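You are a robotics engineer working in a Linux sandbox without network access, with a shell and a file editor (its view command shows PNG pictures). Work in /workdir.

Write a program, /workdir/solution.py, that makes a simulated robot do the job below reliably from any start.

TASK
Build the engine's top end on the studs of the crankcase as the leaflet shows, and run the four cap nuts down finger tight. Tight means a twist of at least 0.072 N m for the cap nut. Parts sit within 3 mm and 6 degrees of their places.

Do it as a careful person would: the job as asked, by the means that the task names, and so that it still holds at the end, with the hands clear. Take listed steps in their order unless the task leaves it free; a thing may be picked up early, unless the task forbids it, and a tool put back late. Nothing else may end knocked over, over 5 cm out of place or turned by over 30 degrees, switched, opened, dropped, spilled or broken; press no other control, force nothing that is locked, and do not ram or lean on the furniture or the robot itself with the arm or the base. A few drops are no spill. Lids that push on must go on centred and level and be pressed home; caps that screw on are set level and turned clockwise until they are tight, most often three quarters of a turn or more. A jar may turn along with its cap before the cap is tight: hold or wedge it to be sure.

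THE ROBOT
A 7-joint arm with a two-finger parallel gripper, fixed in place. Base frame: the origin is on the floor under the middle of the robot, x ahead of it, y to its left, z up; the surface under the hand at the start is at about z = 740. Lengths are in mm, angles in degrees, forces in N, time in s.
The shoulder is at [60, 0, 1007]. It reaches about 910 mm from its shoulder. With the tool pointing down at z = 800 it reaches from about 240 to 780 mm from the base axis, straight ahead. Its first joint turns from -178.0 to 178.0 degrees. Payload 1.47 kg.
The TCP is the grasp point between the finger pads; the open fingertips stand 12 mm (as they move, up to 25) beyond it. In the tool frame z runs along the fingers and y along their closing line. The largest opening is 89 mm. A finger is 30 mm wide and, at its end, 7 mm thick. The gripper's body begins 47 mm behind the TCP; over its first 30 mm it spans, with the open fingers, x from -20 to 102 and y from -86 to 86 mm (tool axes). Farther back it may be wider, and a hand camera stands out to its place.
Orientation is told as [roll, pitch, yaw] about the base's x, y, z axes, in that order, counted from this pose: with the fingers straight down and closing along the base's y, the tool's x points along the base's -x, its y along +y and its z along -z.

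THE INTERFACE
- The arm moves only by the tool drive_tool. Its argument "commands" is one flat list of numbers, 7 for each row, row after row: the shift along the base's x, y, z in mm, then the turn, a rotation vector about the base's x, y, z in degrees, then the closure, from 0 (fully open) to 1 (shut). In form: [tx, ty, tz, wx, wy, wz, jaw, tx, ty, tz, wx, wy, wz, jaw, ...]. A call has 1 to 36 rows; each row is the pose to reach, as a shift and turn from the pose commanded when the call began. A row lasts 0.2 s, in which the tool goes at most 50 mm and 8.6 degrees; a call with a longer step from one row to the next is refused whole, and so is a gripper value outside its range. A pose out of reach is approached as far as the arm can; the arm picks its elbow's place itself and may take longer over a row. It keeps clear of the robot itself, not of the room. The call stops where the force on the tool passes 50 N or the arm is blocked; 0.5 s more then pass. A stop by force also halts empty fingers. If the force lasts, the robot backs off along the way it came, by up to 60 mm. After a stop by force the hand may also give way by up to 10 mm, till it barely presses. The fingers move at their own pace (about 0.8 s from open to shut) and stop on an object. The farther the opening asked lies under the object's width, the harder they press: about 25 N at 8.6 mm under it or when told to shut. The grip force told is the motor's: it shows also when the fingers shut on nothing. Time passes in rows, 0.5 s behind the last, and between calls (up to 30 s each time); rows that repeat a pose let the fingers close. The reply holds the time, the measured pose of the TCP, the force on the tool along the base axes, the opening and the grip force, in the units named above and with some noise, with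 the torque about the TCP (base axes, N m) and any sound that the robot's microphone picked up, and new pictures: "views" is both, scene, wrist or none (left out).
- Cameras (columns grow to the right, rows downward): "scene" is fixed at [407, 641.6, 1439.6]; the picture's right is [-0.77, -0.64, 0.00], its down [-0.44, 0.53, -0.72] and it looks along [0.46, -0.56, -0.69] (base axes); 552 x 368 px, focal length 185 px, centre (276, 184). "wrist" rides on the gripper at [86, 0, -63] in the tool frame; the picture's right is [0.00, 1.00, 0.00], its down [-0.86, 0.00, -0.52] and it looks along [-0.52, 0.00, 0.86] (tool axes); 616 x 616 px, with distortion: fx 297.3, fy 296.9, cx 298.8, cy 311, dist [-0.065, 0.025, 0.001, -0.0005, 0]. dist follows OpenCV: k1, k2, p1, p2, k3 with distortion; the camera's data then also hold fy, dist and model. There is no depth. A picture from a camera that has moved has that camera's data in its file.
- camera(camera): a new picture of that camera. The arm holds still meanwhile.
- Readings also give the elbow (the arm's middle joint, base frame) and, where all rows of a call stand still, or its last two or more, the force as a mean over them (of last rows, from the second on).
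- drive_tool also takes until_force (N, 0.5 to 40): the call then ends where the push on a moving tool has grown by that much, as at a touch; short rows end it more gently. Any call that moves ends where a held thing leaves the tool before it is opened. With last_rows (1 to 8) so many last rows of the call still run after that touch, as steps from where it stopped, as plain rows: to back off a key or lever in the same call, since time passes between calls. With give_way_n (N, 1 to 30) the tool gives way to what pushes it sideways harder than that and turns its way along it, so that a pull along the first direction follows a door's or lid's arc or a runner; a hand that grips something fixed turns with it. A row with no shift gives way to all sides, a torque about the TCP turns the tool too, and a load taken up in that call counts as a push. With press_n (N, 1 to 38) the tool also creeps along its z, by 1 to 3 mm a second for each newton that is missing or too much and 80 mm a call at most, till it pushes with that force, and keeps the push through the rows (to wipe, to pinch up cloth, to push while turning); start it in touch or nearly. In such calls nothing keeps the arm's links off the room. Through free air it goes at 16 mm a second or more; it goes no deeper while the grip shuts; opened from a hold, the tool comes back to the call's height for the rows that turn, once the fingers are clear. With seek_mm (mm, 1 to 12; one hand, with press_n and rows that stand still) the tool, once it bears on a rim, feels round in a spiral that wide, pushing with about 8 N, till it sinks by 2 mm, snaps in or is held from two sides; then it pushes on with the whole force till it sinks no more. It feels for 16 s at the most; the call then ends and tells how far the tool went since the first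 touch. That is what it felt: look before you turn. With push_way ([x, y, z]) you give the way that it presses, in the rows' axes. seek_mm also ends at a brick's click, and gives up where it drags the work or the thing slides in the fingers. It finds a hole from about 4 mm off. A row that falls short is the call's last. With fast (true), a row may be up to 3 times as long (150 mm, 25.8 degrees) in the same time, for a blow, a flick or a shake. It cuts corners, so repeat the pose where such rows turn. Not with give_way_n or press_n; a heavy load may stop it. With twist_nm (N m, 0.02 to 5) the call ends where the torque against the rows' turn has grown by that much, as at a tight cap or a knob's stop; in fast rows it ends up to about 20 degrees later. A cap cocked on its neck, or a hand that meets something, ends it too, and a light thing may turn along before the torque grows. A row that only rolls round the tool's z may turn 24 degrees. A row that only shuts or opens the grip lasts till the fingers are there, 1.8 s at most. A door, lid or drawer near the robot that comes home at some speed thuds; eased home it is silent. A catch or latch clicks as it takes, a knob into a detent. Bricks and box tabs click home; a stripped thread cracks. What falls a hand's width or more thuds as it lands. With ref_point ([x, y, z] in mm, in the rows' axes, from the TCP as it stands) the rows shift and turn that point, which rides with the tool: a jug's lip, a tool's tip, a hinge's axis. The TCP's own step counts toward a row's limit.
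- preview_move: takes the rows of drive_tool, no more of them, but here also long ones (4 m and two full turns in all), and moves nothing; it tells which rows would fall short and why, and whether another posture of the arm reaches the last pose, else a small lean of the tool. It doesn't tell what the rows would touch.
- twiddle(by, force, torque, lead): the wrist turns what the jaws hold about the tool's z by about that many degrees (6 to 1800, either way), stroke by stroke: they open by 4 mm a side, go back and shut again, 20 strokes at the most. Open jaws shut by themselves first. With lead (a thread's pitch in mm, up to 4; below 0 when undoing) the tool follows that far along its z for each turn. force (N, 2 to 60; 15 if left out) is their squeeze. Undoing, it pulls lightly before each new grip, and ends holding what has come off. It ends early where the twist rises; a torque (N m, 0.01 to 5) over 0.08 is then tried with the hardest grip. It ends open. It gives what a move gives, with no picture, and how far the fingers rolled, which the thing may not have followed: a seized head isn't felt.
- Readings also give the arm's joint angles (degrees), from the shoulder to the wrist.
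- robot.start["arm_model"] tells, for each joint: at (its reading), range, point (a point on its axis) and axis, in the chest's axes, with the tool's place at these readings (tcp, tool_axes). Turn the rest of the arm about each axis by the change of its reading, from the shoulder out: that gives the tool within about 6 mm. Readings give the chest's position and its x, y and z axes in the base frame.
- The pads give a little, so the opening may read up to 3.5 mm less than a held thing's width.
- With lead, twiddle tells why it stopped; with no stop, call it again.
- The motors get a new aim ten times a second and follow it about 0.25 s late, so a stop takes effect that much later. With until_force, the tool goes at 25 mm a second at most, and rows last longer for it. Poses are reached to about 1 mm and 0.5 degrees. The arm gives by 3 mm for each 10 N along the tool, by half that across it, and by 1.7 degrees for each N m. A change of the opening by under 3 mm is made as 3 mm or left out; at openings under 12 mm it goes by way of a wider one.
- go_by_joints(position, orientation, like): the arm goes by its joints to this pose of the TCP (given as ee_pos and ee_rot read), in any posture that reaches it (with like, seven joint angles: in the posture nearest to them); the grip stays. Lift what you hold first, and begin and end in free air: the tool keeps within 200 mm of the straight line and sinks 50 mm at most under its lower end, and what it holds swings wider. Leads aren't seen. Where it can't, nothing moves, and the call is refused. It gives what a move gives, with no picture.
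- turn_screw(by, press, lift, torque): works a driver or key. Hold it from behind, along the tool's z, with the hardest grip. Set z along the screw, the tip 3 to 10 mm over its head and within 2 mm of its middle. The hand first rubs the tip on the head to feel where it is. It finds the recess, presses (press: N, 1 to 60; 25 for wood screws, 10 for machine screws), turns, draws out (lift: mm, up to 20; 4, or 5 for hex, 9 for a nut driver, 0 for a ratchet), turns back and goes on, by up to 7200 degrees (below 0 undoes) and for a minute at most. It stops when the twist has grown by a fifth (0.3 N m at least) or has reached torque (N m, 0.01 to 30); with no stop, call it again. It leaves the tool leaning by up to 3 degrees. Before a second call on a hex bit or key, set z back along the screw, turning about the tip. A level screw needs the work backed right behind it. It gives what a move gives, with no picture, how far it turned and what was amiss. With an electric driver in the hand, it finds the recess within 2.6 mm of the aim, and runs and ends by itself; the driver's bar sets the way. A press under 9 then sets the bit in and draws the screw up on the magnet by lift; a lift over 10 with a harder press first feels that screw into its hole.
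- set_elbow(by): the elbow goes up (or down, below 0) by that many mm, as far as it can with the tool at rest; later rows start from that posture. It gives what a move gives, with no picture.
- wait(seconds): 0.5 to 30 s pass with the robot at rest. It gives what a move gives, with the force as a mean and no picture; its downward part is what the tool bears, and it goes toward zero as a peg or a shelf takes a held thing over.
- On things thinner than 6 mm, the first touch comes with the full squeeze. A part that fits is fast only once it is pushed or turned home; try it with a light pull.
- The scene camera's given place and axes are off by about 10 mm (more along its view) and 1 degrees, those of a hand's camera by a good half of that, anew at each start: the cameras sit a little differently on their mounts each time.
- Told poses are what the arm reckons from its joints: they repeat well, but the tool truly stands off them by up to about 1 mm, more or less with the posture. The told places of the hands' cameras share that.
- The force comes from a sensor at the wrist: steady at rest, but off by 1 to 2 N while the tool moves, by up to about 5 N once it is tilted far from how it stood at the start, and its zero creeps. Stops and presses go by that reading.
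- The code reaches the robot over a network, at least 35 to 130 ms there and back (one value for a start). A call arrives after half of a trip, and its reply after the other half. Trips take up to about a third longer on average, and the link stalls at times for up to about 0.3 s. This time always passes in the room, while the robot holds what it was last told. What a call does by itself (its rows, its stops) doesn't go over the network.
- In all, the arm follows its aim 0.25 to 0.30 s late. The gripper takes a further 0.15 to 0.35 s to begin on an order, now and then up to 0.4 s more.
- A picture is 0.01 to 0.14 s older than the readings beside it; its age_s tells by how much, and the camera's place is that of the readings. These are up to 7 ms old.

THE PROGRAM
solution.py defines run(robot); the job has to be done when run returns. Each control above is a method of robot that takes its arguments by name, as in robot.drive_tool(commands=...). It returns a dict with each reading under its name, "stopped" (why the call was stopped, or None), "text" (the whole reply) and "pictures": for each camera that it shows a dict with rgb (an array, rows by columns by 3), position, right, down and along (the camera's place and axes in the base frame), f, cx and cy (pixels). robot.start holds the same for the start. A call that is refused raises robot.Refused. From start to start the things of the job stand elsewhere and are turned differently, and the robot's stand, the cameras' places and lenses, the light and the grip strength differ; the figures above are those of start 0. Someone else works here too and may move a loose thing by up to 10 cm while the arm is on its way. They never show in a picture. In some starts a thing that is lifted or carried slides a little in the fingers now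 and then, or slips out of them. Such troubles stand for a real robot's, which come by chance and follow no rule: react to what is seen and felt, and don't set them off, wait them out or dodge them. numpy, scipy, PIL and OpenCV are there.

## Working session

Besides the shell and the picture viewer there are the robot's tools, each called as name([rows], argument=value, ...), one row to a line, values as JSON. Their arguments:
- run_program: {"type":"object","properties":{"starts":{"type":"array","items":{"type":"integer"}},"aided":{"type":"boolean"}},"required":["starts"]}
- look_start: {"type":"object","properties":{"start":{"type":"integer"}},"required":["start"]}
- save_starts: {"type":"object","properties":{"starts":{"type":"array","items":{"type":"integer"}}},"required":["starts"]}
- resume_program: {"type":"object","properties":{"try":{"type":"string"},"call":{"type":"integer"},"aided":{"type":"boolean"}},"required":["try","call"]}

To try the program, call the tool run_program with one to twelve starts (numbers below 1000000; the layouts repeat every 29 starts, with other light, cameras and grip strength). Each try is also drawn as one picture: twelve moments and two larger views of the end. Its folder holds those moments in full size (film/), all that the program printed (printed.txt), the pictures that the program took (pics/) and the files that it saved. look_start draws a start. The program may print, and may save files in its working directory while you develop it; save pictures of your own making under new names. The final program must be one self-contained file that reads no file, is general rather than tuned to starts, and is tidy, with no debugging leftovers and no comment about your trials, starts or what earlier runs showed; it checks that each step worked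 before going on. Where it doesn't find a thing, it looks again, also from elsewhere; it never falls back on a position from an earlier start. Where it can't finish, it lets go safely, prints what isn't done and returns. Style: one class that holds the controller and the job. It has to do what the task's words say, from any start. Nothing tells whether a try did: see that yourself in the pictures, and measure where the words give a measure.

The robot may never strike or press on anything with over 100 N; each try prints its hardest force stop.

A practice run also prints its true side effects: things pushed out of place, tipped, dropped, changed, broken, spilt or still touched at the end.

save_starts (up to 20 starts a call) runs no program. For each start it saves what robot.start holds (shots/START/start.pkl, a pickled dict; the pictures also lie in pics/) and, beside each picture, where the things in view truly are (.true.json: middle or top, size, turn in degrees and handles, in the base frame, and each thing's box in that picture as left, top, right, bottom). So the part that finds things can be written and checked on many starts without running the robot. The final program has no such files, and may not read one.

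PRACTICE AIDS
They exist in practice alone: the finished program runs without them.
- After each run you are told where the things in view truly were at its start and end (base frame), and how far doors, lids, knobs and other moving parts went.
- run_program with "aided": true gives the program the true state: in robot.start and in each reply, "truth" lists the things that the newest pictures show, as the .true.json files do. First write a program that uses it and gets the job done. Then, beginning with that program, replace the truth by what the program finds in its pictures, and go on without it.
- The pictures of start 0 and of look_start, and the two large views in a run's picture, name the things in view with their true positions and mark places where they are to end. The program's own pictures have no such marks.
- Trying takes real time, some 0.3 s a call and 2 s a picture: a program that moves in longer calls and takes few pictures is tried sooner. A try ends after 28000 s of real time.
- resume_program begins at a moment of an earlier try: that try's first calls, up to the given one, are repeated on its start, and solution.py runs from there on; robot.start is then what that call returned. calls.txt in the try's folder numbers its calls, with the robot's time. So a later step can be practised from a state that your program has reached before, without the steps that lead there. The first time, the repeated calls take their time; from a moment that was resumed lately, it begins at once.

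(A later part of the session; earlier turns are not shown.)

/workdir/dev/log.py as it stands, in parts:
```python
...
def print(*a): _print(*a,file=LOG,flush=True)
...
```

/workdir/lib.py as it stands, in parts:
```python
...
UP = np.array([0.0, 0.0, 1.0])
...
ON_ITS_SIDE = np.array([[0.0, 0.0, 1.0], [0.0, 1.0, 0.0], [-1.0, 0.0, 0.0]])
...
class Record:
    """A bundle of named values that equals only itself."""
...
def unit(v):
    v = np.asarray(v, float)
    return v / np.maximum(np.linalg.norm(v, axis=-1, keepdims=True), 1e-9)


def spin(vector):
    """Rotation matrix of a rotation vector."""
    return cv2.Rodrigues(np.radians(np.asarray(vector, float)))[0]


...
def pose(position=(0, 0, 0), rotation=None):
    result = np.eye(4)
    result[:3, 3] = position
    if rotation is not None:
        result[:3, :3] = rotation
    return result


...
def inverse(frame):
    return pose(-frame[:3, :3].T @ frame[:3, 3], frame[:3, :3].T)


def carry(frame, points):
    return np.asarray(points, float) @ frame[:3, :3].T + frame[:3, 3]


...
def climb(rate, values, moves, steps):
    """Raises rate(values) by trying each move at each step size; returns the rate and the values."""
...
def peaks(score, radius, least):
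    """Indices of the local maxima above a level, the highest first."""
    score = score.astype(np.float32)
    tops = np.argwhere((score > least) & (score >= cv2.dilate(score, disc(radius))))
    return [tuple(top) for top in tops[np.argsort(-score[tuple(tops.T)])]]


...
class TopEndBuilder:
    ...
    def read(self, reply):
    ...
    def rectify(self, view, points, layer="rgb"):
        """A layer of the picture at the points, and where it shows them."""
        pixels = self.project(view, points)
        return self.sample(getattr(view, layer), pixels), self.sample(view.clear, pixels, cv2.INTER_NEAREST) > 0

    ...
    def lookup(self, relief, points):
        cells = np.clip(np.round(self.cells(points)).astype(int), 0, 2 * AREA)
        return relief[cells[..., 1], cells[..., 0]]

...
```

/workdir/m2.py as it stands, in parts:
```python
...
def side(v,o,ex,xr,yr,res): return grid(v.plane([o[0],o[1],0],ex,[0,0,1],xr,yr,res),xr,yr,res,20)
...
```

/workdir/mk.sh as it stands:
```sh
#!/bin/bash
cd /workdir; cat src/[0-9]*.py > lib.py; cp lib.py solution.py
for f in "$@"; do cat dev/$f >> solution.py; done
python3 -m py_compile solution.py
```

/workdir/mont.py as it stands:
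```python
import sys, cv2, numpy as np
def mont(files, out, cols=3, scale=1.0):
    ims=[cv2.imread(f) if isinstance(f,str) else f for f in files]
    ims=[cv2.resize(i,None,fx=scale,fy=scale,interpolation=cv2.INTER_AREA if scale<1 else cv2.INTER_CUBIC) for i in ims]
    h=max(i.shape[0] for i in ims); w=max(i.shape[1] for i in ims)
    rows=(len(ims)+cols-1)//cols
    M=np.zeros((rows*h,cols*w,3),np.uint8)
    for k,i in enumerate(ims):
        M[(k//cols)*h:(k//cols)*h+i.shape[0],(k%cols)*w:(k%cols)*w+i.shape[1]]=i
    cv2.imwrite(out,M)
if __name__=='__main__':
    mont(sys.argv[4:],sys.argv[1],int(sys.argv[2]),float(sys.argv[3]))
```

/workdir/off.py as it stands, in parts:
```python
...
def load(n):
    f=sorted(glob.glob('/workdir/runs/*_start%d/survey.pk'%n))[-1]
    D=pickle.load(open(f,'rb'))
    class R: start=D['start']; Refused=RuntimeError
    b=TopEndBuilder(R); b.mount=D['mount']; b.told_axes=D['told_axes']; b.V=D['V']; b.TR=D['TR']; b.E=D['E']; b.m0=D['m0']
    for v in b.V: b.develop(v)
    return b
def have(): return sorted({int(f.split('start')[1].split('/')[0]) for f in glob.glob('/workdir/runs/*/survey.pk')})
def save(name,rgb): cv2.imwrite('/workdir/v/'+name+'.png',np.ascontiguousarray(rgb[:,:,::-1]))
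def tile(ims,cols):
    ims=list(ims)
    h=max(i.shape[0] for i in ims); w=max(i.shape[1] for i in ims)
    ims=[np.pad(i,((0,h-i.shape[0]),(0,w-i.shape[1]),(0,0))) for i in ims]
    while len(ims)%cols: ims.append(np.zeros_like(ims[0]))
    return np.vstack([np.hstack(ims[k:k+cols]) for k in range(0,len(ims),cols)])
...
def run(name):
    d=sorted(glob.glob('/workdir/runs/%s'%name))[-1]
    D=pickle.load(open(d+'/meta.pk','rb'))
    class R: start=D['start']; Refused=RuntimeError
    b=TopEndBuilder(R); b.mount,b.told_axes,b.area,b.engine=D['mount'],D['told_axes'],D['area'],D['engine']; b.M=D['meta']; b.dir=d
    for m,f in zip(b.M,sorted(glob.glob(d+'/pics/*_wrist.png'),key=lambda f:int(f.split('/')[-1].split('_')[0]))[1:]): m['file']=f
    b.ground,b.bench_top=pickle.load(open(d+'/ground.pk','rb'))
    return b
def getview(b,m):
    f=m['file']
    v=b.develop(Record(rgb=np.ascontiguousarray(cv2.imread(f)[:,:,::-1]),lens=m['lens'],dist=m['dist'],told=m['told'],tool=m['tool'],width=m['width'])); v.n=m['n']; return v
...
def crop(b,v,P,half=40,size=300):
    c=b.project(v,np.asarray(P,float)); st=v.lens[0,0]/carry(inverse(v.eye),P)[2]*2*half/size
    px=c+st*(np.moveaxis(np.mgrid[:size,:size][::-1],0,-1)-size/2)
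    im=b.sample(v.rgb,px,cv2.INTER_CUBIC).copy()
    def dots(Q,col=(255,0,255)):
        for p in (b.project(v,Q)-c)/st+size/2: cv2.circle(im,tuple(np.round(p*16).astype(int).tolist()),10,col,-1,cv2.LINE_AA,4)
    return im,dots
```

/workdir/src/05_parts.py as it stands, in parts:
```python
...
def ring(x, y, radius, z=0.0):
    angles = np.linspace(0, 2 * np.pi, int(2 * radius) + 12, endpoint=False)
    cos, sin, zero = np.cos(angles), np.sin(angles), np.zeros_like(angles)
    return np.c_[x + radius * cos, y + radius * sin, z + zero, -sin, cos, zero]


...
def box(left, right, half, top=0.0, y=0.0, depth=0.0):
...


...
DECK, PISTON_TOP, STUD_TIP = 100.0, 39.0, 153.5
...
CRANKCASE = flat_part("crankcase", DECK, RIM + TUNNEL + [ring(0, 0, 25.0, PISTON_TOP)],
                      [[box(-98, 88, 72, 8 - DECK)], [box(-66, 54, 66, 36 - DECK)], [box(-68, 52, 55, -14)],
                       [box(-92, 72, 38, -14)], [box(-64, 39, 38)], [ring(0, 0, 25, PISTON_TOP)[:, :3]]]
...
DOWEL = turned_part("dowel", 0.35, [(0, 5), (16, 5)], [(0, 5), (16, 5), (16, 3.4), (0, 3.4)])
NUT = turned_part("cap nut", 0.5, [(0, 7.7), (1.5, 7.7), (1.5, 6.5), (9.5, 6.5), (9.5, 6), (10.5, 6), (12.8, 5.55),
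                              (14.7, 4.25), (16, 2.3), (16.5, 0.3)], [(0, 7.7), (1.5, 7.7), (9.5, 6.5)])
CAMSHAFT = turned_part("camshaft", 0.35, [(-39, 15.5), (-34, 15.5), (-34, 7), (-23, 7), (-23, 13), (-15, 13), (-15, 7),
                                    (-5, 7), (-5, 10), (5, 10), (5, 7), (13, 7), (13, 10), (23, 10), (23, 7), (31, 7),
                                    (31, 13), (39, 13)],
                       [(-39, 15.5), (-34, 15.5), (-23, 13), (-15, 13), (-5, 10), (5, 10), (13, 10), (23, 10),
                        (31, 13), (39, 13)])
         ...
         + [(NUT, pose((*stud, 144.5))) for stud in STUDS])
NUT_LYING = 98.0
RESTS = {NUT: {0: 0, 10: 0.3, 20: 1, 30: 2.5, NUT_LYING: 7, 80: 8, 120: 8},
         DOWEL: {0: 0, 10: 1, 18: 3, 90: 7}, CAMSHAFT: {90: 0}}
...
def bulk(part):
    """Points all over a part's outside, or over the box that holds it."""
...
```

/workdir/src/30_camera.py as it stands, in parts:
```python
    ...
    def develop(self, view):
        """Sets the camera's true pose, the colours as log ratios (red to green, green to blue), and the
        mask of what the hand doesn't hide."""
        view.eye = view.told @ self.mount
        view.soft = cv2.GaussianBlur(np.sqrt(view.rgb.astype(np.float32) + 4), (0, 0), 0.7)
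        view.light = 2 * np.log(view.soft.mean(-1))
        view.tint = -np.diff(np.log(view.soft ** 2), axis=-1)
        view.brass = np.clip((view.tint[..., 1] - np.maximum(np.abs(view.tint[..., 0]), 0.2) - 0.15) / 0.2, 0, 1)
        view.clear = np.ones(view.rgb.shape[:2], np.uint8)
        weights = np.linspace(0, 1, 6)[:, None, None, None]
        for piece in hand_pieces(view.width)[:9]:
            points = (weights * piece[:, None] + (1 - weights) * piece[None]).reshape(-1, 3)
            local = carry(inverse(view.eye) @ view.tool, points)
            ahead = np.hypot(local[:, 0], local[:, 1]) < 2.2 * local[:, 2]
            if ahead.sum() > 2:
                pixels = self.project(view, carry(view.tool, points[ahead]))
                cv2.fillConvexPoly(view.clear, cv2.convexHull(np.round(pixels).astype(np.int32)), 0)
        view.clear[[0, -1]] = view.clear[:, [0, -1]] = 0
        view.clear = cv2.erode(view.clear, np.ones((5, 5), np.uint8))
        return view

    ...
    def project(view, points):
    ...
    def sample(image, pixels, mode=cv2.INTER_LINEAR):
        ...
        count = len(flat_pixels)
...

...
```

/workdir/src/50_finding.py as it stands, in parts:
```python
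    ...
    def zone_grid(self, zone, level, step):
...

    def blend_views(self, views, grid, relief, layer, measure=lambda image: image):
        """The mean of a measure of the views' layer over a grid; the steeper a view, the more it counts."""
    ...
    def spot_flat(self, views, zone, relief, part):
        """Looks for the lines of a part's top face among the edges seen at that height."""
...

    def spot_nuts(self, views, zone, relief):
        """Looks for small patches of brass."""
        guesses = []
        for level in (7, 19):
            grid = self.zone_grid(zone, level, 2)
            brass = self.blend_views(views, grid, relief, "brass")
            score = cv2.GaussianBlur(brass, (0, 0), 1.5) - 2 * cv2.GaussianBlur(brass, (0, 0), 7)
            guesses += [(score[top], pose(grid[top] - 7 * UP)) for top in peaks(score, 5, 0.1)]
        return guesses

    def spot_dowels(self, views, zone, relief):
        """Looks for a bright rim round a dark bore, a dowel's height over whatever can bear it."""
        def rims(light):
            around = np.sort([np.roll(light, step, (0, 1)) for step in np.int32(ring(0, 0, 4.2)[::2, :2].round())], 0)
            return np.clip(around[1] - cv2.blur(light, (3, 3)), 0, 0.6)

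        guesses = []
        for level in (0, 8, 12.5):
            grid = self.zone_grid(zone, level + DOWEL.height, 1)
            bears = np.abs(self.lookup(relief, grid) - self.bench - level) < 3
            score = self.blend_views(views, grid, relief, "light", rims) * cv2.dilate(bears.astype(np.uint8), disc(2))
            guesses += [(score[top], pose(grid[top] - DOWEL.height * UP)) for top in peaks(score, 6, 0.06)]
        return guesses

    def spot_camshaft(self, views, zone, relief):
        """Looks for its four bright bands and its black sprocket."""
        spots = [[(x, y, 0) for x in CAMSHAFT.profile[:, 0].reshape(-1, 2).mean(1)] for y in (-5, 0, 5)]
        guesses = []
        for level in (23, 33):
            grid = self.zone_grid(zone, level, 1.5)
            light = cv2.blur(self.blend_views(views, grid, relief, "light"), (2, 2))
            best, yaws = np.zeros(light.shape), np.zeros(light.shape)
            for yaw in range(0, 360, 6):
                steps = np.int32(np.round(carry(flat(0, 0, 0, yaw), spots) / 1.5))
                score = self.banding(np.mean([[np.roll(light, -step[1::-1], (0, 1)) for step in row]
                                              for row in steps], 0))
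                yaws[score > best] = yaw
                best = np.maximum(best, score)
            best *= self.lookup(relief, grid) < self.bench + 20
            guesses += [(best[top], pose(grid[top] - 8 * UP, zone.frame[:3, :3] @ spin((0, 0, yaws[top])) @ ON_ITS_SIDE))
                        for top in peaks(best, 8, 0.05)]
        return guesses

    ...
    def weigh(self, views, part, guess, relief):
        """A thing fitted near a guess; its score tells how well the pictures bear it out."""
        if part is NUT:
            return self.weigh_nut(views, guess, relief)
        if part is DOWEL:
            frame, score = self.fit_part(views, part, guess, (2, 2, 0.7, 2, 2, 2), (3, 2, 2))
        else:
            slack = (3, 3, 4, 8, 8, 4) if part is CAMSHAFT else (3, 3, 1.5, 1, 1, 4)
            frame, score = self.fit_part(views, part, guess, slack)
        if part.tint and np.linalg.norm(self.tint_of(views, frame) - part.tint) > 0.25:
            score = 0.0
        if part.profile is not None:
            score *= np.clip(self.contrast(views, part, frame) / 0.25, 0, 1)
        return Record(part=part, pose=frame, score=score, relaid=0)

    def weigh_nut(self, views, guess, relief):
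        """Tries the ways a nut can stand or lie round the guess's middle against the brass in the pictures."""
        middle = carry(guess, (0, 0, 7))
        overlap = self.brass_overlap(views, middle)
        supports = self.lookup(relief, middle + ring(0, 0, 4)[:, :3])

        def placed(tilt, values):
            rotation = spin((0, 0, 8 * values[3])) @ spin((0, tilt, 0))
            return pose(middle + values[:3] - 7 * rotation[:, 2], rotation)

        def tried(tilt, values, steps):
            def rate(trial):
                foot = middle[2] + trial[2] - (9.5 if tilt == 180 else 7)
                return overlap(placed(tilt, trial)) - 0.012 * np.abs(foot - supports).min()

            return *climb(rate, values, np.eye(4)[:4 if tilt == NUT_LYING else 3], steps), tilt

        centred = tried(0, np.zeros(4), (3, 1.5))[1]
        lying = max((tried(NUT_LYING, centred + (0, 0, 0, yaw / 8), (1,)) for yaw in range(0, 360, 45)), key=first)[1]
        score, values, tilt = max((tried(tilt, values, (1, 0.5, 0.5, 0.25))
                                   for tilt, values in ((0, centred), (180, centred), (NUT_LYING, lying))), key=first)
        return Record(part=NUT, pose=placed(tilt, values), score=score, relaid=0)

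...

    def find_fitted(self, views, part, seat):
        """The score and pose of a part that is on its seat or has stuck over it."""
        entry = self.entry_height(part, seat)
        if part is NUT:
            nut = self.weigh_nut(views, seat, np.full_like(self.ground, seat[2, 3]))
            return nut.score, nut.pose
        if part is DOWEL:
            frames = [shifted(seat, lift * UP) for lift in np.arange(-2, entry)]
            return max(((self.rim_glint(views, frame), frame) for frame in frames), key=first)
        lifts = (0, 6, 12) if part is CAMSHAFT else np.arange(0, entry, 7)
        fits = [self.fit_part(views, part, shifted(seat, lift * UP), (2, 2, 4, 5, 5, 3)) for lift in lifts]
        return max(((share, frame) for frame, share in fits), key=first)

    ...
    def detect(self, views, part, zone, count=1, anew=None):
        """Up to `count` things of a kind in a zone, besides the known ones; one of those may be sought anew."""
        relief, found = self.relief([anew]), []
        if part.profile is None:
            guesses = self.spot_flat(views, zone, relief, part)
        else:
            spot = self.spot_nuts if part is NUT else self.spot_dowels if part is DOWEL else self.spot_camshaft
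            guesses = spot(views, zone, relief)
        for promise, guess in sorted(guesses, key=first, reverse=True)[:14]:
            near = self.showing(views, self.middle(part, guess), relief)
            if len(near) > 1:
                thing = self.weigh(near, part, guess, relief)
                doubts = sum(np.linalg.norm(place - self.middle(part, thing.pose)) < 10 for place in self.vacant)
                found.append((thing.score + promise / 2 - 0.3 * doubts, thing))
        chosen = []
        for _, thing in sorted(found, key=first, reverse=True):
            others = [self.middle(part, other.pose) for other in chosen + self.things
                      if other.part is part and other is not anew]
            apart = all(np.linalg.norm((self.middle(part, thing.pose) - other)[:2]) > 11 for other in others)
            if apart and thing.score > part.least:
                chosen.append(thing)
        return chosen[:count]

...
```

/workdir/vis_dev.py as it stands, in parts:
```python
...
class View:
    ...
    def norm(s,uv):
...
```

```bash
cd /workdir && cat off.py && ls runs | tail -12 && ls runs/031* && cat dev/probe.py && cat /tmp/feas.py && cat /tmp/why2.py && cat /tmp/why.py && cat par.sh
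```

```text
import pickle,glob,sys,time,importlib
from lib import *
import lib
np.set_printoptions(precision=2,suppress=True,linewidth=200)
from mont import mont
def load(n):
    f=sorted(glob.glob('/workdir/runs/*_start%d/survey.pk'%n))[-1]
    D=pickle.load(open(f,'rb'))
    class R: start=D['start']; Refused=RuntimeError
    b=TopEndBuilder(R); b.mount=D['mount']; b.told_axes=D['told_axes']; b.V=D['V']; b.TR=D['TR']; b.E=D['E']; b.m0=D['m0']
    for v in b.V: b.develop(v)
    return b
def have(): return sorted({int(f.split('start')[1].split('/')[0]) for f in glob.glob('/workdir/runs/*/survey.pk')})
def save(name,rgb): cv2.imwrite('/workdir/v/'+name+'.png',np.ascontiguousarray(rgb[:,:,::-1]))
def tile(ims,cols):
    ims=list(ims)
    h=max(i.shape[0] for i in ims); w=max(i.shape[1] for i in ims)
    ims=[np.pad(i,((0,h-i.shape[0]),(0,w-i.shape[1]),(0,0))) for i in ims]
    while len(ims)%cols: ims.append(np.zeros_like(ims[0]))
    return np.vstack([np.hstack(ims[k:k+cols]) for k in range(0,len(ims),cols)])
def oldview(b,f):
    D=pickle.load(open(f,'rb')); p=D['pic']
    told=Rotation.from_matrix(np.array([p['right'],p['down'],p['along']]).T).as_matrix()
    tool=pose(D['ee_pos'],Rotation.from_euler('xyz',D['ee_rot'],degrees=True).as_matrix()@TOOL_DOWN)
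    lens=np.array([[p['f'],0,p['cx']],[0,p['fy'],p['cy']],[0,0,1]])
    return b.develop(Record(rgb=np.ascontiguousarray(p['rgb']),lens=lens,dist=np.array(p['dist'],float),told=pose(tool[:3,3],told),tool=tool,width=D['width']))
def rect(b,v,F,hx,hy,step=.2,grid=10):
    P=b.lattice(F,hx,hy,step); im=b.sample(v.rgb,b.project(v,P),cv2.INTER_CUBIC).copy()
    if grid:
        for x in np.arange(-(hx//grid)*grid,hx,grid):
            for y in np.arange(-(hy//grid)*grid,hy,grid): cv2.circle(im,(int(round((x+hx)/step)),int(round((y+hy)/step))),2 if x or y else 4,(0,255,255),-1)
    return im[::-1]
def draw(b,v,P,im=None,col=(255,0,255),sc=1):
    im=cv2.resize(v.rgb,None,fx=sc,fy=sc,interpolation=cv2.INTER_CUBIC) if im is None else im
    for p in b.project(v,P):
        cv2.circle(im,tuple(np.round(((p+.5)*sc-.5)*16).astype(int).tolist()),12,col,-1,cv2.LINE_AA,4)
    return im
NAMES={'base gasket':(BASE_GASKET,12.4),'fire ring gasket':(FIRE_GASKET,12.4),'cover gasket':(COVER_GASKET,12.4),'new cylinder barrel':(BARREL,7.9),'new cylinder head':(HEAD,7.9),'finned cam cover':(COVER,12.4)}
def truepose(t):
    return flat(*t['centre'][:2],t['foot_top_z'][1],t['yaw'])@pose((NAMES[t['name']][1],0,0))
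class Plot:
    def __init__(s,x0,x1,y0,y1,w=500,h=400,g=.2):
        s.r=(x0,x1,y0,y1); s.im=np.full((h,w,3),255,np.uint8); s.w,s.h=w,h
        for x in np.arange(np.ceil(x0/g)*g,x1,g): a=s.p(x,y0); cv2.line(s.im,(a[0],0),(a[0],h),(220,)*3); cv2.putText(s.im,'%.1f'%x,(a[0],h-3),0,.35,(0,0,0))
        for y in np.arange(np.ceil(y0/g)*g,y1,g): a=s.p(x0,y); cv2.line(s.im,(0,a[1]),(w,a[1]),(220,)*3); cv2.putText(s.im,'%.1f'%y,(0,a[1]),0,.35,(0,0,0))
    def p(s,x,y): x0,x1,y0,y1=s.r; return int((x-x0)/(x1-x0)*s.w),int((y1-y)/(y1-y0)*s.h)
    def dots(s,X,Y,c):
        for x,y in zip(X,Y): cv2.circle(s.im,s.p(x,y),1,c,-1)
PARTS={'base gasket':BASE_GASKET,'fire ring gasket':FIRE_GASKET,'cover gasket':COVER_GASKET,'new cylinder barrel':BARREL,'new cylinder head':HEAD,'finned cam cover':COVER,'hollow dowel':DOWEL,'cap nut':NUT,'new camshaft':CAMSHAFT,'dowel block':BLOCK,'gasket rest':RACK}
def truecentre(b,t):
    if t.part.profile is not None: return b.middle(t.part,t.pose)
    off={BARREL.name:7.9,HEAD.name:7.9,BLOCK.name:0,RACK.name:0}.get(t.part.name,12.4)
    return carry(t.pose,(-off,0,-t.part.height/2))
def compare(b,t,TR):
    c=truecentre(b,t); T=[q for q in TR if PARTS.get(q['name']) is t.part]
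    if not T: return None,None
    q=min(T,key=lambda q:np.linalg.norm(q['centre']-c)); return c-q['centre'],q
BY={p.name:p for p in list(PARTS.values())+[CRANKCASE]}
def run(name):
    d=sorted(glob.glob('/workdir/runs/%s'%name))[-1]
    D=pickle.load(open(d+'/meta.pk','rb'))
    class R: start=D['start']; Refused=RuntimeError
    b=TopEndBuilder(R); b.mount,b.told_axes,b.area,b.engine=D['mount'],D['told_axes'],D['area'],D['engine']; b.M=D['meta']; b.dir=d
    for m,f in zip(b.M,sorted(glob.glob(d+'/pics/*_wrist.png'),key=lambda f:int(f.split('/')[-1].split('_')[0]))[1:]): m['file']=f
    b.ground,b.bench_top=pickle.load(open(d+'/ground.pk','rb'))
    return b
def getview(b,m):
    f=m['file']
    v=b.develop(Record(rgb=np.ascontiguousarray(cv2.imread(f)[:,:,::-1]),lens=m['lens'],dist=m['dist'],told=m['told'],tool=m['tool'],width=m['width'])); v.n=m['n']; return v
def state(b,m):
    b.things=[Record(part=BY[k],pose=p,relaid=0) for k,p,_ in m['things']]; b.built=[t for t,(_,_,x) in zip(b.things,m['things']) if x]
    b.tool=b.aim=m['tool']; b.joints=m['joints']; b.width=m['width']
def crop(b,v,P,half=40,size=300):
    c=b.project(v,np.asarray(P,float)); st=v.lens[0,0]/carry(inverse(v.eye),P)[2]*2*half/size
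    px=c+st*(np.moveaxis(np.mgrid[:size,:size][::-1],0,-1)-size/2)
    im=b.sample(v.rgb,px,cv2.INTER_CUBIC).copy()
    def dots(Q,col=(255,0,255)):
        for p in (b.project(v,Q)-c)/st+size/2: cv2.circle(im,tuple(np.round(p*16).astype(int).tolist()),10,col,-1,cv2.LINE_AA,4)
    return im,dots
021_start0
022_start0
023_start0
024_start0
025_start0
026_start0
027_start0
028_start0
028_start3
029_start0
030_start0
031_start0
calls.txt
film
film.png
log.txt
meta.pk
moves.txt
pics
printed.txt
solution.py

def run(robot):
  try:
    b=Dev(robot); restore(b,'028_start0',16); b.engine=flat(480,200.3,840,-90); E=shifted(b.engine,-100*UP); out=[]
    g=b.camera_pose(np.array([450,100,1230.]),30,8); b.swing(g,b.solve(g)); b.set_width(0)
    def tool(c):
        return pose(carry(E,c),E[:3,:3]@spin((25,0,0))@attitude(0))@pose((0,0,-tip_reach(0)))
    def probe(A,B):
        b.settle(A); ok=b.glide(B,2,until_force=3); b.pause(2)
        print(ok,carry(inverse(E)@b.tool,[(0,-7,tip_reach(0)),(0,7,tip_reach(0))]).ravel(),E[:3,:3].T@b.force); b.settle(A)
    b.travel(tool((-35,-85,270))); b.settle(tool((-35,-85,60)))
    for z in (14,24,34,44): probe(tool((-35,-85,z)),tool((-35,-55,z)))
    probe(tool((-35,-65,60)),tool((-35,-65,15)))
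    b.settle(tool((0,-85,60))); probe(tool((0,-85,18)),tool((0,-55,18)))
    b.settle(tool((0,-85,200)))
    def show(name):
        b.snap(); print([(t['centre'],t['tilt']) for t in b.truth if t['name']==name])
    def drag(part,xy,way,lean,press,length=35):
        t=min((t for t in b.things if t.part is part),key=lambda t:np.linalg.norm(t.pose[:2,3]-xy))
        top=carry(t.pose,(-12,0,0) if part is COVER else (0,0,part.height))
        R=attitude(way+90,0,lean); T=pose(top,R)@pose((0,0,-tip_reach(0)))
        b.follow(b.approach(shifted(T,8*UP))); b.settle(b.aim); b.tag='drag'; show(TRUE[part][0])
        b.glide(shifted(T,-4*UP),1.5,until_force=2); b.pause(2); print('touch',b.tool[2,3]-T[2,3],b.force)
        b.aim=b.tool; b.glide(shifted(b.aim,-press*UP),2); b.pause(2); print('press',b.force)
        for k in range(3):
            b.glide(shifted(b.aim,length/3*bearing(way)),3,until_force=12); print('  F',b.force,b.tool[:3,3]-T[:3,3])
        b.rise(); show(TRUE[part][0])
    drag(DOWEL,(267,281),100,0,1.5)
    drag(DOWEL,(635,160),-20,15,1.0)
    drag(DOWEL,(591,335),60,-15,2.5)
    drag(NUT,(586,77),0,0,1.5)
    drag(NUT,(591,211),0,15,1.5,25)
    drag(COVER,(627,-59),-100,15,2.5,45)
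    b.scans=1; V=b.scan(); b.tag='lying'
    for t in [t for v in [b.meta[-k]['truth'] for k in range(1,9)] for t in v if t['name']=='hollow dowel' and t['tilt']>45]:
        if t['centre'] not in out:
            out.append(t['centre']); list(b.look_round(DOWEL,pose(np.array(t['centre'])-10*UP),2))
  except Exception: print(traceback.format_exc())
import sys; sys.path.insert(0,'/workdir'); sys.path.insert(0,'/tmp')
from off import *
np.set_printoptions(precision=1,suppress=True,linewidth=200)
P={p.name:p for p in list(PARTS.values())+[CRANKCASE]}
def full(n):
    b=load(n); b.area=b.E
    T,b.ground,b.bench_top=pickle.load(open('/tmp/full%d.pk'%n,'rb'))
    b.things=[Record(part=P[k],pose=p,relaid=0) for k,p in T]; b.engine=b.things[0].pose; b.built=b.things[:1]
    for t in b.things:
        if t.part is CAMSHAFT: t.pose[2,3]+=1.5
    return b
STEPS=STACK
if __name__=='__main__':
  for n in map(int,sys.argv[1:]):
    b=full(n); out='%2d r%3.0f|'%(n,np.linalg.norm((b.engine[:3,3]-b.shoulder)[:2])); t0=time.time()
    for part,seat in STEPS:
        seat=b.engine@seat
        for k in range(5):
            t=t1=b.select(part,seat); R=b.riders(t); g=None if R else b.choose(t,seat)
            try:
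                if g is None:
                    t=R[0] if R else b.hindrance(t,seat); g=b.choose(t,None); out+=' R' if R else ' H'
                    if g is None: raise Mishap('stuck')
            except Mishap as m:
                out+=' [%s r%.0f %s]'%(t.part.name,np.linalg.norm((t.pose[:3,3]-b.shoulder)[:2]),m); break
            lean,roll=np.degrees(np.arcsin(g.tool[2,:2]))
            out+=' %s%.0f%s/%.1f'%(t.part.name[0]+t.part.name[-1],-lean+0,'r%.0f'%roll if abs(roll)>4 else '',g.cost)
            if g.seats: break
            pl=b.parking(b.chart([t]),t.part,b.sites(t),g.grip,g.widths); t.relaid+=1; F=pl.rest
            if t.part in(NUT,DOWEL):
                tl=angle_between(F[:3,2],UP); out+='P%.0f'%tl; z=carry(F,bulk(t.part))[:,2].min()
                F=pose(np.r_[F[:2,3],z]) if tl<40 else pose(np.r_[F[:2,3],z+7.6],spin(UP*heading(F[:3,2]))@spin((0,98,0)))
            else: out+='P'
            t.pose=F
        t1.pose=seat; b.built.append(t1)
    print(out,'%.0fs'%(time.time()-t0),flush=True)
from why import *
def show(g):
    if g is None: return 'NONE'
    lean,roll=np.degrees(np.arcsin(g.tool[2,:2])); return 'lean %.0f roll %.0f open %.0f grip %s cost %.1f %s'%(-lean,roll,g.opening,g.grip[:3,3],g.cost,g.seats)
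for n in map(int,sys.argv[1:]):
    for part,r in C.get(n,[]):
        b,seat=stage(n,part) if part is not DOWEL else (full(n),None)
        t=min((t for t in b.loose() if t.part is part),key=lambda t:abs(np.linalg.norm((t.pose[:3,3]-b.shoulder)[:2])-r))
        d,q=compare(b,t,b.TR)
        if part is NUT and q['tilt']<20: t.pose=pose(np.r_[q['centre'][:2],q['foot_top_z'][0]])
        t0=time.time(); print(n,r,part.name,show(b.choose(t,seat)),'%.0fs'%(time.time()-t0),flush=True)
from feas import *
def stage(n,part):
    b=full(n)
    for p,seat in STACK:
        if p is part: return b,b.engine@seat
        if p is DOWEL and part is not DOWEL: T=[t for t in b.loose() if t.part is p][:1]
        else: T=[t for t in b.loose() if t.part is p][:1]
        for t in T: t.pose=b.engine@seat; b.built.append(t)
def diag(b,t,seat):
    d,q=compare(b,t,b.TR); part=t.part
    chart=b.chart([t]); G=list(b.grasps(t)); sites=b.sites(t)
    lee=np.array([b.play(chart,g.tool,(g.opening,g.hold),0) for g in G]); ok=[g for g,l in zip(G,lee) if l>=0]
    po=[g for g in ok if b.posture(g.tool) is not None]
    arm=[b.leeway(chart,g.tool,g.opening,0,b.posture(g.tool)) for g in po]
    re=[g for g in po[::max(1,len(po)//12)] if b.reachable(chart,g.tool,g.opening)]
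    pl=[g for g in re[:4] if b.plan(chart,t,seat,sites,inverse(g.square)@t.pose,g.widths)]
    print('  ',part.name,carry(inverse(b.area),b.middle(part,t.pose)),'tilt %.0f'%angle_between(t.pose[:3,2],UP),'| err',d,q['tilt'],'| best lee %.1f room %d post %d armlee %.0f reach %d plan %d sites %d'%(lee.max(),len(ok),len(po),max(arm,default=-99),len(re),len(pl),len(sites)),flush=True)
C={1:[(DOWEL,404),(NUT,470),(NUT,561)],2:[(DOWEL,419),(NUT,798)],4:[(NUT,259),(NUT,413)],5:[(NUT,670)],8:[(NUT,628)],10:[(NUT,399),(NUT,408)],12:[(COVER,790),(NUT,540)],14:[(NUT,395)],16:[(NUT,616),(NUT,366)],17:[(NUT,535)],18:[(DOWEL,605),(CAMSHAFT,595)]}
if __name__=='__main__':
  for n in map(int,sys.argv[1:]):
    for part,r in C.get(n,[]):
        b,seat=stage(n,part) if part is not DOWEL else (full(n),None)
        t=min((t for t in b.loose() if t.part is part),key=lambda t:abs(np.linalg.norm((t.pose[:3,3]-b.shoulder)[:2])-r))
        print(n,r,end=''); diag(b,t,seat)
par () 
{ 
    ( python3 "$@" 0 1 2 3 4 5 6 7 > /tmp/o1 2>&1 & python3 "$@" 8 10 12 14 16 17 18 19 > /tmp/o2 2>&1;
    wait );
    cat /tmp/o1 /tmp/o2
}
```

```bash
cd /workdir && cat > /tmp/ly.py <<'E'
import sys; sys.path.insert(0,'/workdir')
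from off import *
import shutil,os
if not os.path.exists('runs/031_start0/ground.pk'): shutil.copy('runs/028_start0/ground.pk','runs/031_start0/ground.pk')
b=run('031_start0')
ims=[]
for m in b.M:
    if m['tag'] in('scan','lying'):
        v=getview(b,m)
        for t in m['truth']:
            if t['name']=='hollow dowel' and t['tilt']>45:
                P=np.array(t['centre']); 
                if b.rectify(v,P[None])[1][0]:
                    im,d=crop(b,v,P,30,300); cv2.putText(im,'%s %.0f'%(m['tag'],np.linalg.norm(v.eye[:3,3]-P)),(5,15),0,.5,(255,255,0)); ims.append(im); print(t)
save('ly',tile(ims,4))
E
python3 /tmp/ly.py
```

```text
{'name': 'hollow dowel', 'centre': [593.0, 340.0, 745.0], 'size': [10.0, 10.0, 16.0], 'yaw': -29.0, 'tilt': 90, 'foot_top_z': [739.0, 751.0]}
{'name': 'hollow dowel', 'centre': [593.0, 340.0, 745.0], 'size': [10.0, 10.0, 16.0], 'yaw': -29.0, 'tilt': 90, 'foot_top_z': [739.0, 751.0]}
{'name': 'hollow dowel', 'centre': [593.0, 340.0, 745.0], 'size': [10.0, 10.0, 16.0], 'yaw': -29.0, 'tilt': 90, 'foot_top_z': [739.0, 751.0]}
{'name': 'hollow dowel', 'centre': [593.0, 340.0, 745.0], 'size': [10.0, 10.0, 16.0], 'yaw': -29.0, 'tilt': 90, 'foot_top_z': [739.0, 751.0]}
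{'name': 'hollow dowel', 'centre': [593.0, 340.0, 745.0], 'size': [10.0, 10.0, 16.0], 'yaw': -29.0, 'tilt': 90, 'foot_top_z': [739.0, 751.0]}
{'name': 'hollow dowel', 'centre': [593.0, 340.0, 745.0], 'size': [10.0, 10.0, 16.0], 'yaw': -29.0, 'tilt': 90, 'foot_top_z': [739.0, 751.0]}
{'name': 'hollow dowel', 'centre': [593.0, 340.0, 745.0], 'size': [10.0, 10.0, 16.0], 'yaw': -29.0, 'tilt': 90, 'foot_top_z': [739.0, 751.0]}
{'name': 'hollow dowel', 'centre': [593.0, 340.0, 745.0], 'size': [10.0, 10.0, 16.0], 'yaw': -29.0, 'tilt': 90, 'foot_top_z': [739.0, 751.0]}
{'name': 'hollow dowel', 'centre': [593.0, 340.0, 745.0], 'size': [10.0, 10.0, 16.0], 'yaw': -29.0, 'tilt': 90, 'foot_top_z': [739.0, 751.0]}
```

View /workdir/v/ly.png

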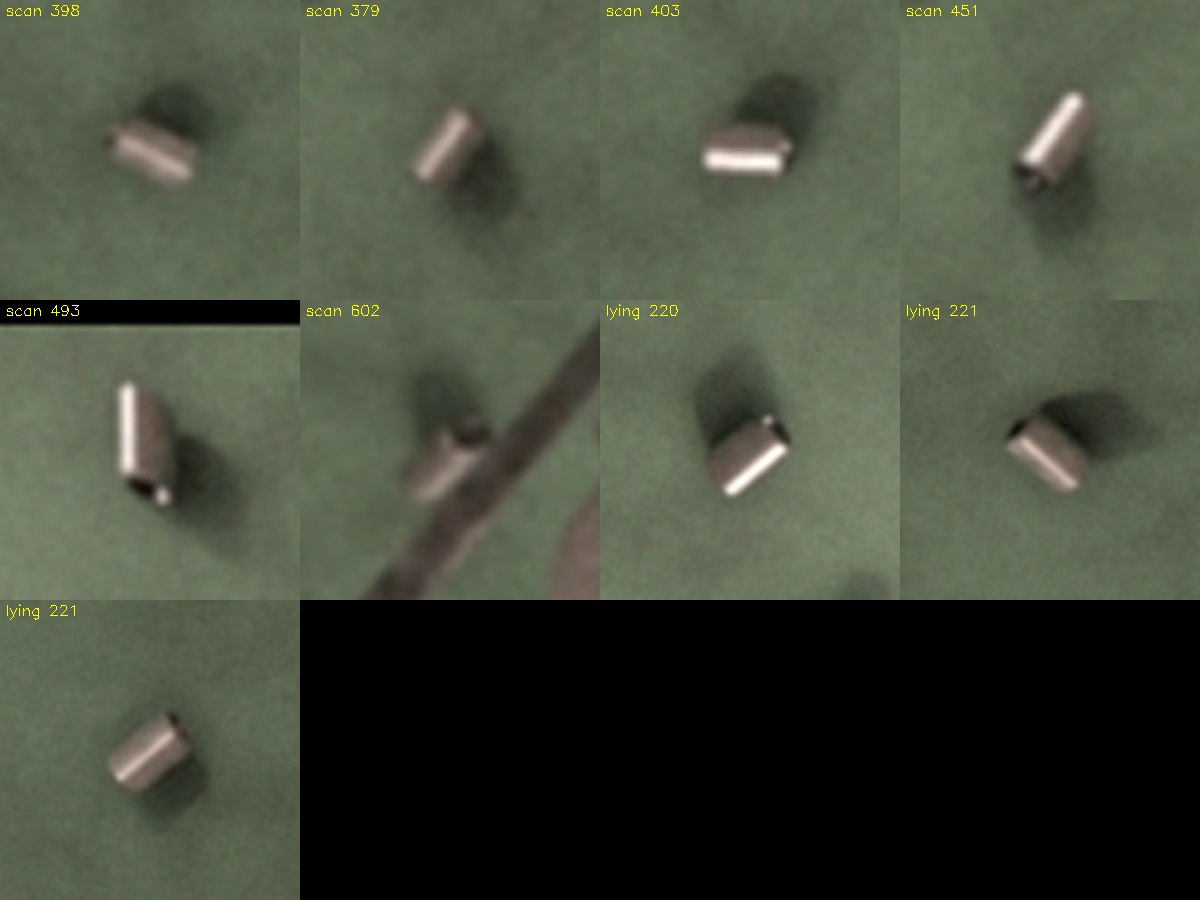

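```bash
cd /workdir && cat > /tmp/tint.py <<'E'
import sys; sys.path.insert(0,'/workdir')
from off import *
ims=[]
for n in have():
    b=load(n); A=[];B=[];L=[]
    for q in b.TR:
        if q['name']=='hollow dowel':
            P=np.array(q['centre'])
            for v in b.V[4:]:
                if b.rectify(v,P[None])[1][0] and np.linalg.norm(v.eye[:3,3]-P)<480:
                    d=unit((v.eye[:3,3]-P)*(1,1,0))
                    A.append(b.rectify(v,(P+5*d+2*UP)[None],'tint')[0][0]); L.append(b.rectify(v,(P+5*d+2*UP)[None],'light')[0][0])
    v=b.V[6]; t=v.tint[v.clear>0]; t=t[t[:,0]<0.5*t[:,1]-.13]
    print(n,'steel',np.median(A,0),np.std(A,0),'light %.2f'%np.median(L),'mat',np.median(t,0),t.std(0))
    if n in(1,5,12):
        st=np.clip(np.minimum(v.tint[...,0]-0.5*v.tint[...,1]+0.15,0.33-np.abs(v.tint).max(-1))/0.1,0,1)
        ims+=[v.rgb,np.uint8(255*st)[...,None].repeat(3,-1)]
save('st',tile(ims[::2]+ims[1::2],3))
E
python3 /tmp/tint.py
```

```text
0 steel [-0.    0.19] [0.04 0.04] light 4.22 mat [-0.1   0.22] [0.03 0.04]
1 steel [-0.05  0.16] [0.09 0.05] light 4.01 mat [-0.14  0.2 ] [0.03 0.04]
2 steel [-0.01  0.25] [0.04 0.04] light 4.01 mat [-0.08  0.29] [0.03 0.04]
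3 steel [-0.01  0.19] [0.03 0.03] light 4.08 mat [-0.11  0.24] [0.03 0.04]
4 steel [-0.05  0.14] [0.03 0.04] light 4.11 mat [-0.12  0.2 ] [0.03 0.03]
5 steel [-0.1   0.18] [0.05 0.04] light 4.10 mat [-0.16  0.2 ] [0.03 0.03]
6 steel [-0.11  0.13] [0.04 0.05] light 4.22 mat [-0.16  0.18] [0.04 0.05]
7 steel [-0.1  0.2] [0.04 0.03] light 4.07 mat [-0.14  0.21] [0.04 0.05]
8 steel [-0.09  0.2 ] [0.04 0.03] light 4.18 mat [-0.17  0.24] [0.04 0.05]
10 steel [-0.08  0.14] [0.04 0.05] light 4.13 mat [-0.16  0.19] [0.03 0.03]
12 steel [-0.08  0.13] [0.06 0.04] light 4.01 mat [-0.16  0.18] [0.04 0.05]
14 steel [-0.08  0.17] [0.05 0.05] light 4.15 mat [-0.15  0.22] [0.03 0.03]
16 steel [-0.04  0.14] [0.05 0.04] light 4.04 mat [-0.13  0.17] [0.03 0.03]
17 steel [-0.05  0.15] [0.05 0.04] light 4.05 mat [-0.11  0.19] [0.02 0.03]
18 steel [0.02 0.22] [0.23 0.07] light 4.02 mat [-0.11  0.25] [0.04 0.05]
19 steel [-0.05  0.18] [0.04 0.04] light 4.09 mat [-0.11  0.24] [0.03 0.04]
```

View /workdir/v/st.png

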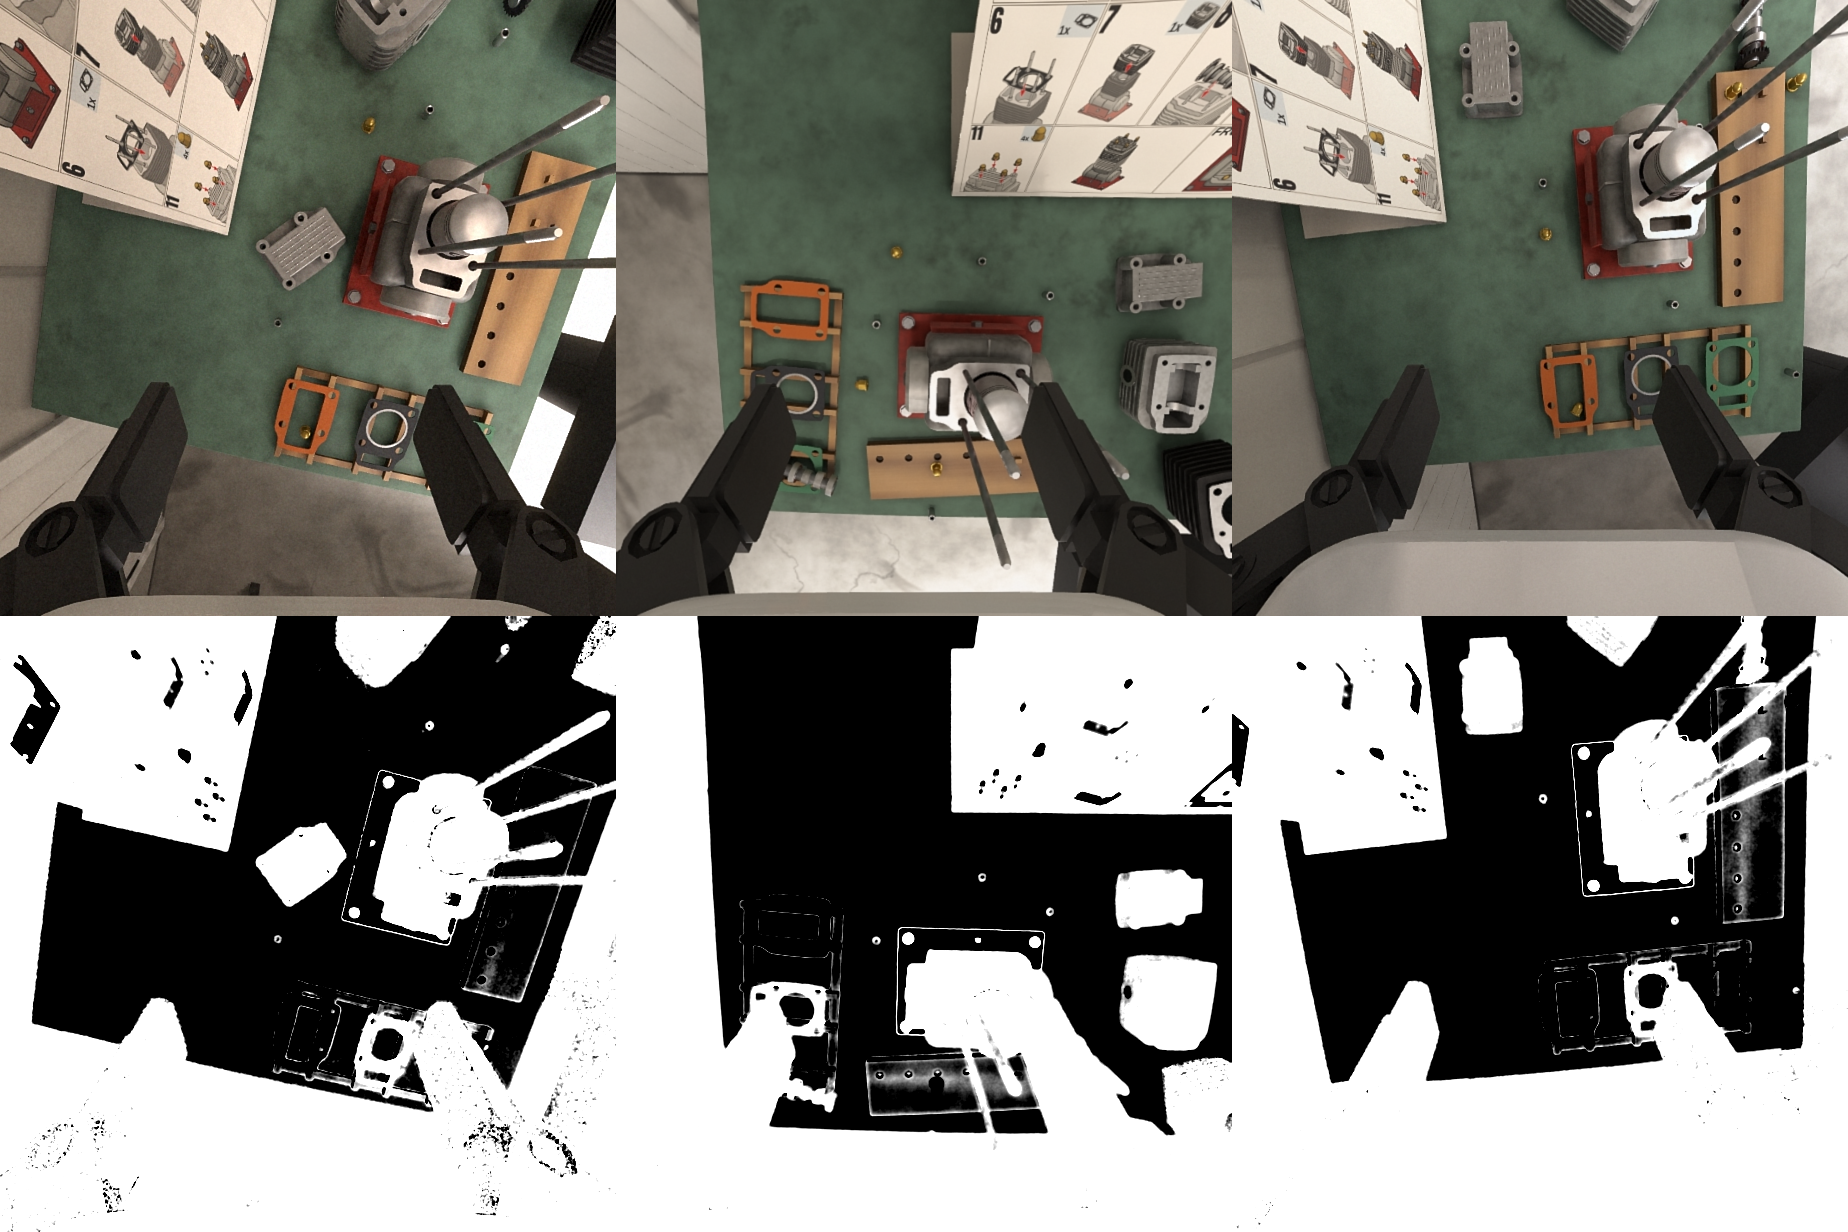

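```bash
cd /workdir && cp -r src /tmp/src_ctx6 && python3 - <<'E'
import re
def sub(f,a,b,n=1):
    s=open(f).read(); assert s.count(a)>=1,(f,a); open(f,'w').write(s.replace(a,b) if n==0 else s.replace(a,b,n))
sub('src/30_camera.py','''        view.brass = np.clip((view.tint[..., 1] - np.maximum(np.abs(view.tint[..., 0]), 0.2) - 0.15) / 0.2, 0, 1)
''','''        red, yellow = view.tint[..., 0], view.tint[..., 1]
        view.brass = np.clip((yellow - np.maximum(np.abs(red), 0.2) - 0.15) / 0.2, 0, 1)
        view.steel = np.clip(np.minimum(red - 0.5 * yellow + 0.17, 0.3 - np.abs(view.tint).max(-1)) / 0.08, 0, 1)
''')
f='src/50_finding.py'
s=open(f).read()
a=s.index('    def spot_nuts'); b=s.index('    def spot_dowels')
s=s[:a]+'''    def spot_patches(self, views, zone, relief, part):
        """Looks for small patches of a part's metal; the guesses have it on its side."""
        guesses = []
        for level in (7, 19):
            grid = self.zone_grid(zone, level, 2)
            metal = self.blend_views(views, grid, relief, METALS[part])
            score = cv2.GaussianBlur(metal, (0, 0), 1.5) - 2 * cv2.GaussianBlur(metal, (0, 0), 7)
            guesses += [(score[top], pose(grid[top], ON_ITS_SIDE) @ pose(-part.height / 2 * UP))
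                        for top in peaks(score, 5, 0.1)]
        return guesses

'''+s[b:]
s=s.replace('def spot_dowels(self, views, zone, relief):','def spot_bores(self, views, zone, relief, part):')
s=s.replace('level + DOWEL.height, 1)','level + part.height, 1)').replace('pose(grid[top] - DOWEL.height * UP)','pose(grid[top] - part.height * UP)')
s=s.replace('def spot_camshaft(self, views, zone, relief):','def spot_bands(self, views, zone, relief, part):').replace('"""Looks for its four bright bands and its black sprocket."""','"""Looks for the camshaft\'s four bright bands and its black sprocket."""').replace('for x in CAMSHAFT.profile[:, 0].reshape(-1, 2).mean(1)] for y in (-5','for x in part.profile[:, 0].reshape(-1, 2).mean(1)] for y in (-5')
s=s.replace('''        if part is NUT:
            return self.weigh_nut(views, guess, relief)
''','''        if part is NUT or part is DOWEL and abs(guess[2, 2]) < 0.7:
            return self.weigh_patch(views, part, guess, relief)
''')
a=s.index('    def weigh_nut'); b=s.index('    def find_fitted')
s=s[:a]+'''    def weigh_patch(self, views, part, guess, relief):
        """Tries the ways a small part can rest round the guess's middle against its metal in the pictures."""
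        middle = self.middle(part, guess)
        overlap = self.metal_overlap(views, part, middle)
        supports = self.lookup(relief, middle + ring(0, 0, 4)[:, :3])

        def placed(tilt, values):
            return pose(middle + values[:3], spin((0, 0, 8 * values[3])) @ spin((0, tilt, 0))) @ pose(-part.height / 2 * UP)

        def tried(tilt, values, steps):
            def rate(trial):
                frame = placed(tilt, trial)
                return overlap(frame) - 0.012 * np.abs(carry(frame, bulk(part))[:, 2].min() - supports).min()

            return *climb(rate, values, np.eye(4)[:4 if tilt % 180 else 3], steps), tilt

        lying, *standing = (NUT_LYING, 0, 180) if part is NUT else (90,)
        centred = tried(0, np.zeros(4), (3, 1.5))[1]
        turned = max((tried(lying, centred + (0, 0, 0, yaw / 8), (1,)) for yaw in range(0, 360, 45)), key=first)[1]
        starts = [(lying, turned)] + [(tilt, centred) for tilt in standing]
        score, values, tilt = max((tried(*start, (1, 0.5, 0.5, 0.25)) for start in starts), key=first)
        return Record(part=part, pose=placed(tilt, values), score=score - 0.25 * (part is DOWEL), relaid=0)

    def metal_overlap(self, views, part, middle):
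        """A function that tells how well a part at a pose covers the metal that is seen at it and close round it."""
        cloud = bulk(part)
        pieces = [cloud[cloud[:, 2] < 2], cloud[np.hypot(cloud[:, 0], cloud[:, 1]) < 7]]
        patches = []
        for view in views:
            centre = self.project(view, middle)
            step = view.lens[0, 0] / carry(inverse(view.eye), middle)[2] / 2
            pixels = centre + step * np.moveaxis(np.mgrid[-36:37, -36:37][::-1], 0, -1)
            patches.append((view, centre, step, self.sample(getattr(view, METALS[part]), pixels),
                            self.sample(view.clear, pixels, cv2.INTER_NEAREST)))

        def overlap(frame):
            shared, either = 0, 1e-6
            for view, centre, step, metal, seen in patches:
                shape = np.zeros(metal.shape, np.uint8)
                for piece in pieces:
                    pixels = (self.project(view, carry(frame, piece)) - centre) / step + 36
                    cv2.fillConvexPoly(shape, cv2.convexHull(np.int32(16 * pixels + 0.5)), 255, cv2.LINE_AA, 4)
                near = seen * np.minimum(cv2.blur(shape, (29, 29)) / 40, 1)
                shared += np.sum(near * np.minimum(shape / 255, metal))
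                either += np.sum(near * np.maximum(shape / 255, metal))
            return shared / either

        return overlap

'''+s[b:]
s=s.replace('self.weigh_nut(views, seat, np.full_like','self.weigh_patch(views, part, seat, np.full_like')
s=s.replace('''        if part.profile is None:
            guesses = self.spot_flat(views, zone, relief, part)
        else:
            spot = self.spot_nuts if part is NUT else self.spot_dowels if part is DOWEL else self.spot_camshaft
            guesses = spot(views, zone, relief)
        for promise, guess in sorted(guesses, key=first, reverse=True)[:14]:
''','''        spotters = {NUT: [self.spot_patches], DOWEL: [self.spot_bores, self.spot_patches], CAMSHAFT: [self.spot_bands]}
        guesses = [sorted(spot(views, zone, relief, part), key=first, reverse=True)[:14]
                   for spot in spotters.get(part, [self.spot_flat])]
        for promise, guess in itertools.chain(*guesses):
''')
open(f,'w').write(s)
sub('src/05_parts.py','NUT_LYING = 98.0\n','METALS = {NUT: "brass", DOWEL: "steel"}\nNUT_LYING = 98.0\n')
sub('src/05_parts.py','[box(-66, 54, 66, 36 - DECK)], [box(-68, 52, 55, -14)],','[box(-66, 54, 64, 46 - DECK)], [box(-68, 52, 55, -14)],\n                       [box(-7, 7, 70, 28 - DECK)],')
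E
./mk.sh; ls /tmp/*.py | tr '\n' ' '; cat /tmp/full.py 2>/dev/null
```

```text
/tmp/a.py /tmp/arm.py /tmp/cam.py /tmp/det.py /tmp/feas.py /tmp/ly.py /tmp/t.py /tmp/tab.py /tmp/tint.py /tmp/why.py /tmp/why2.py 
```

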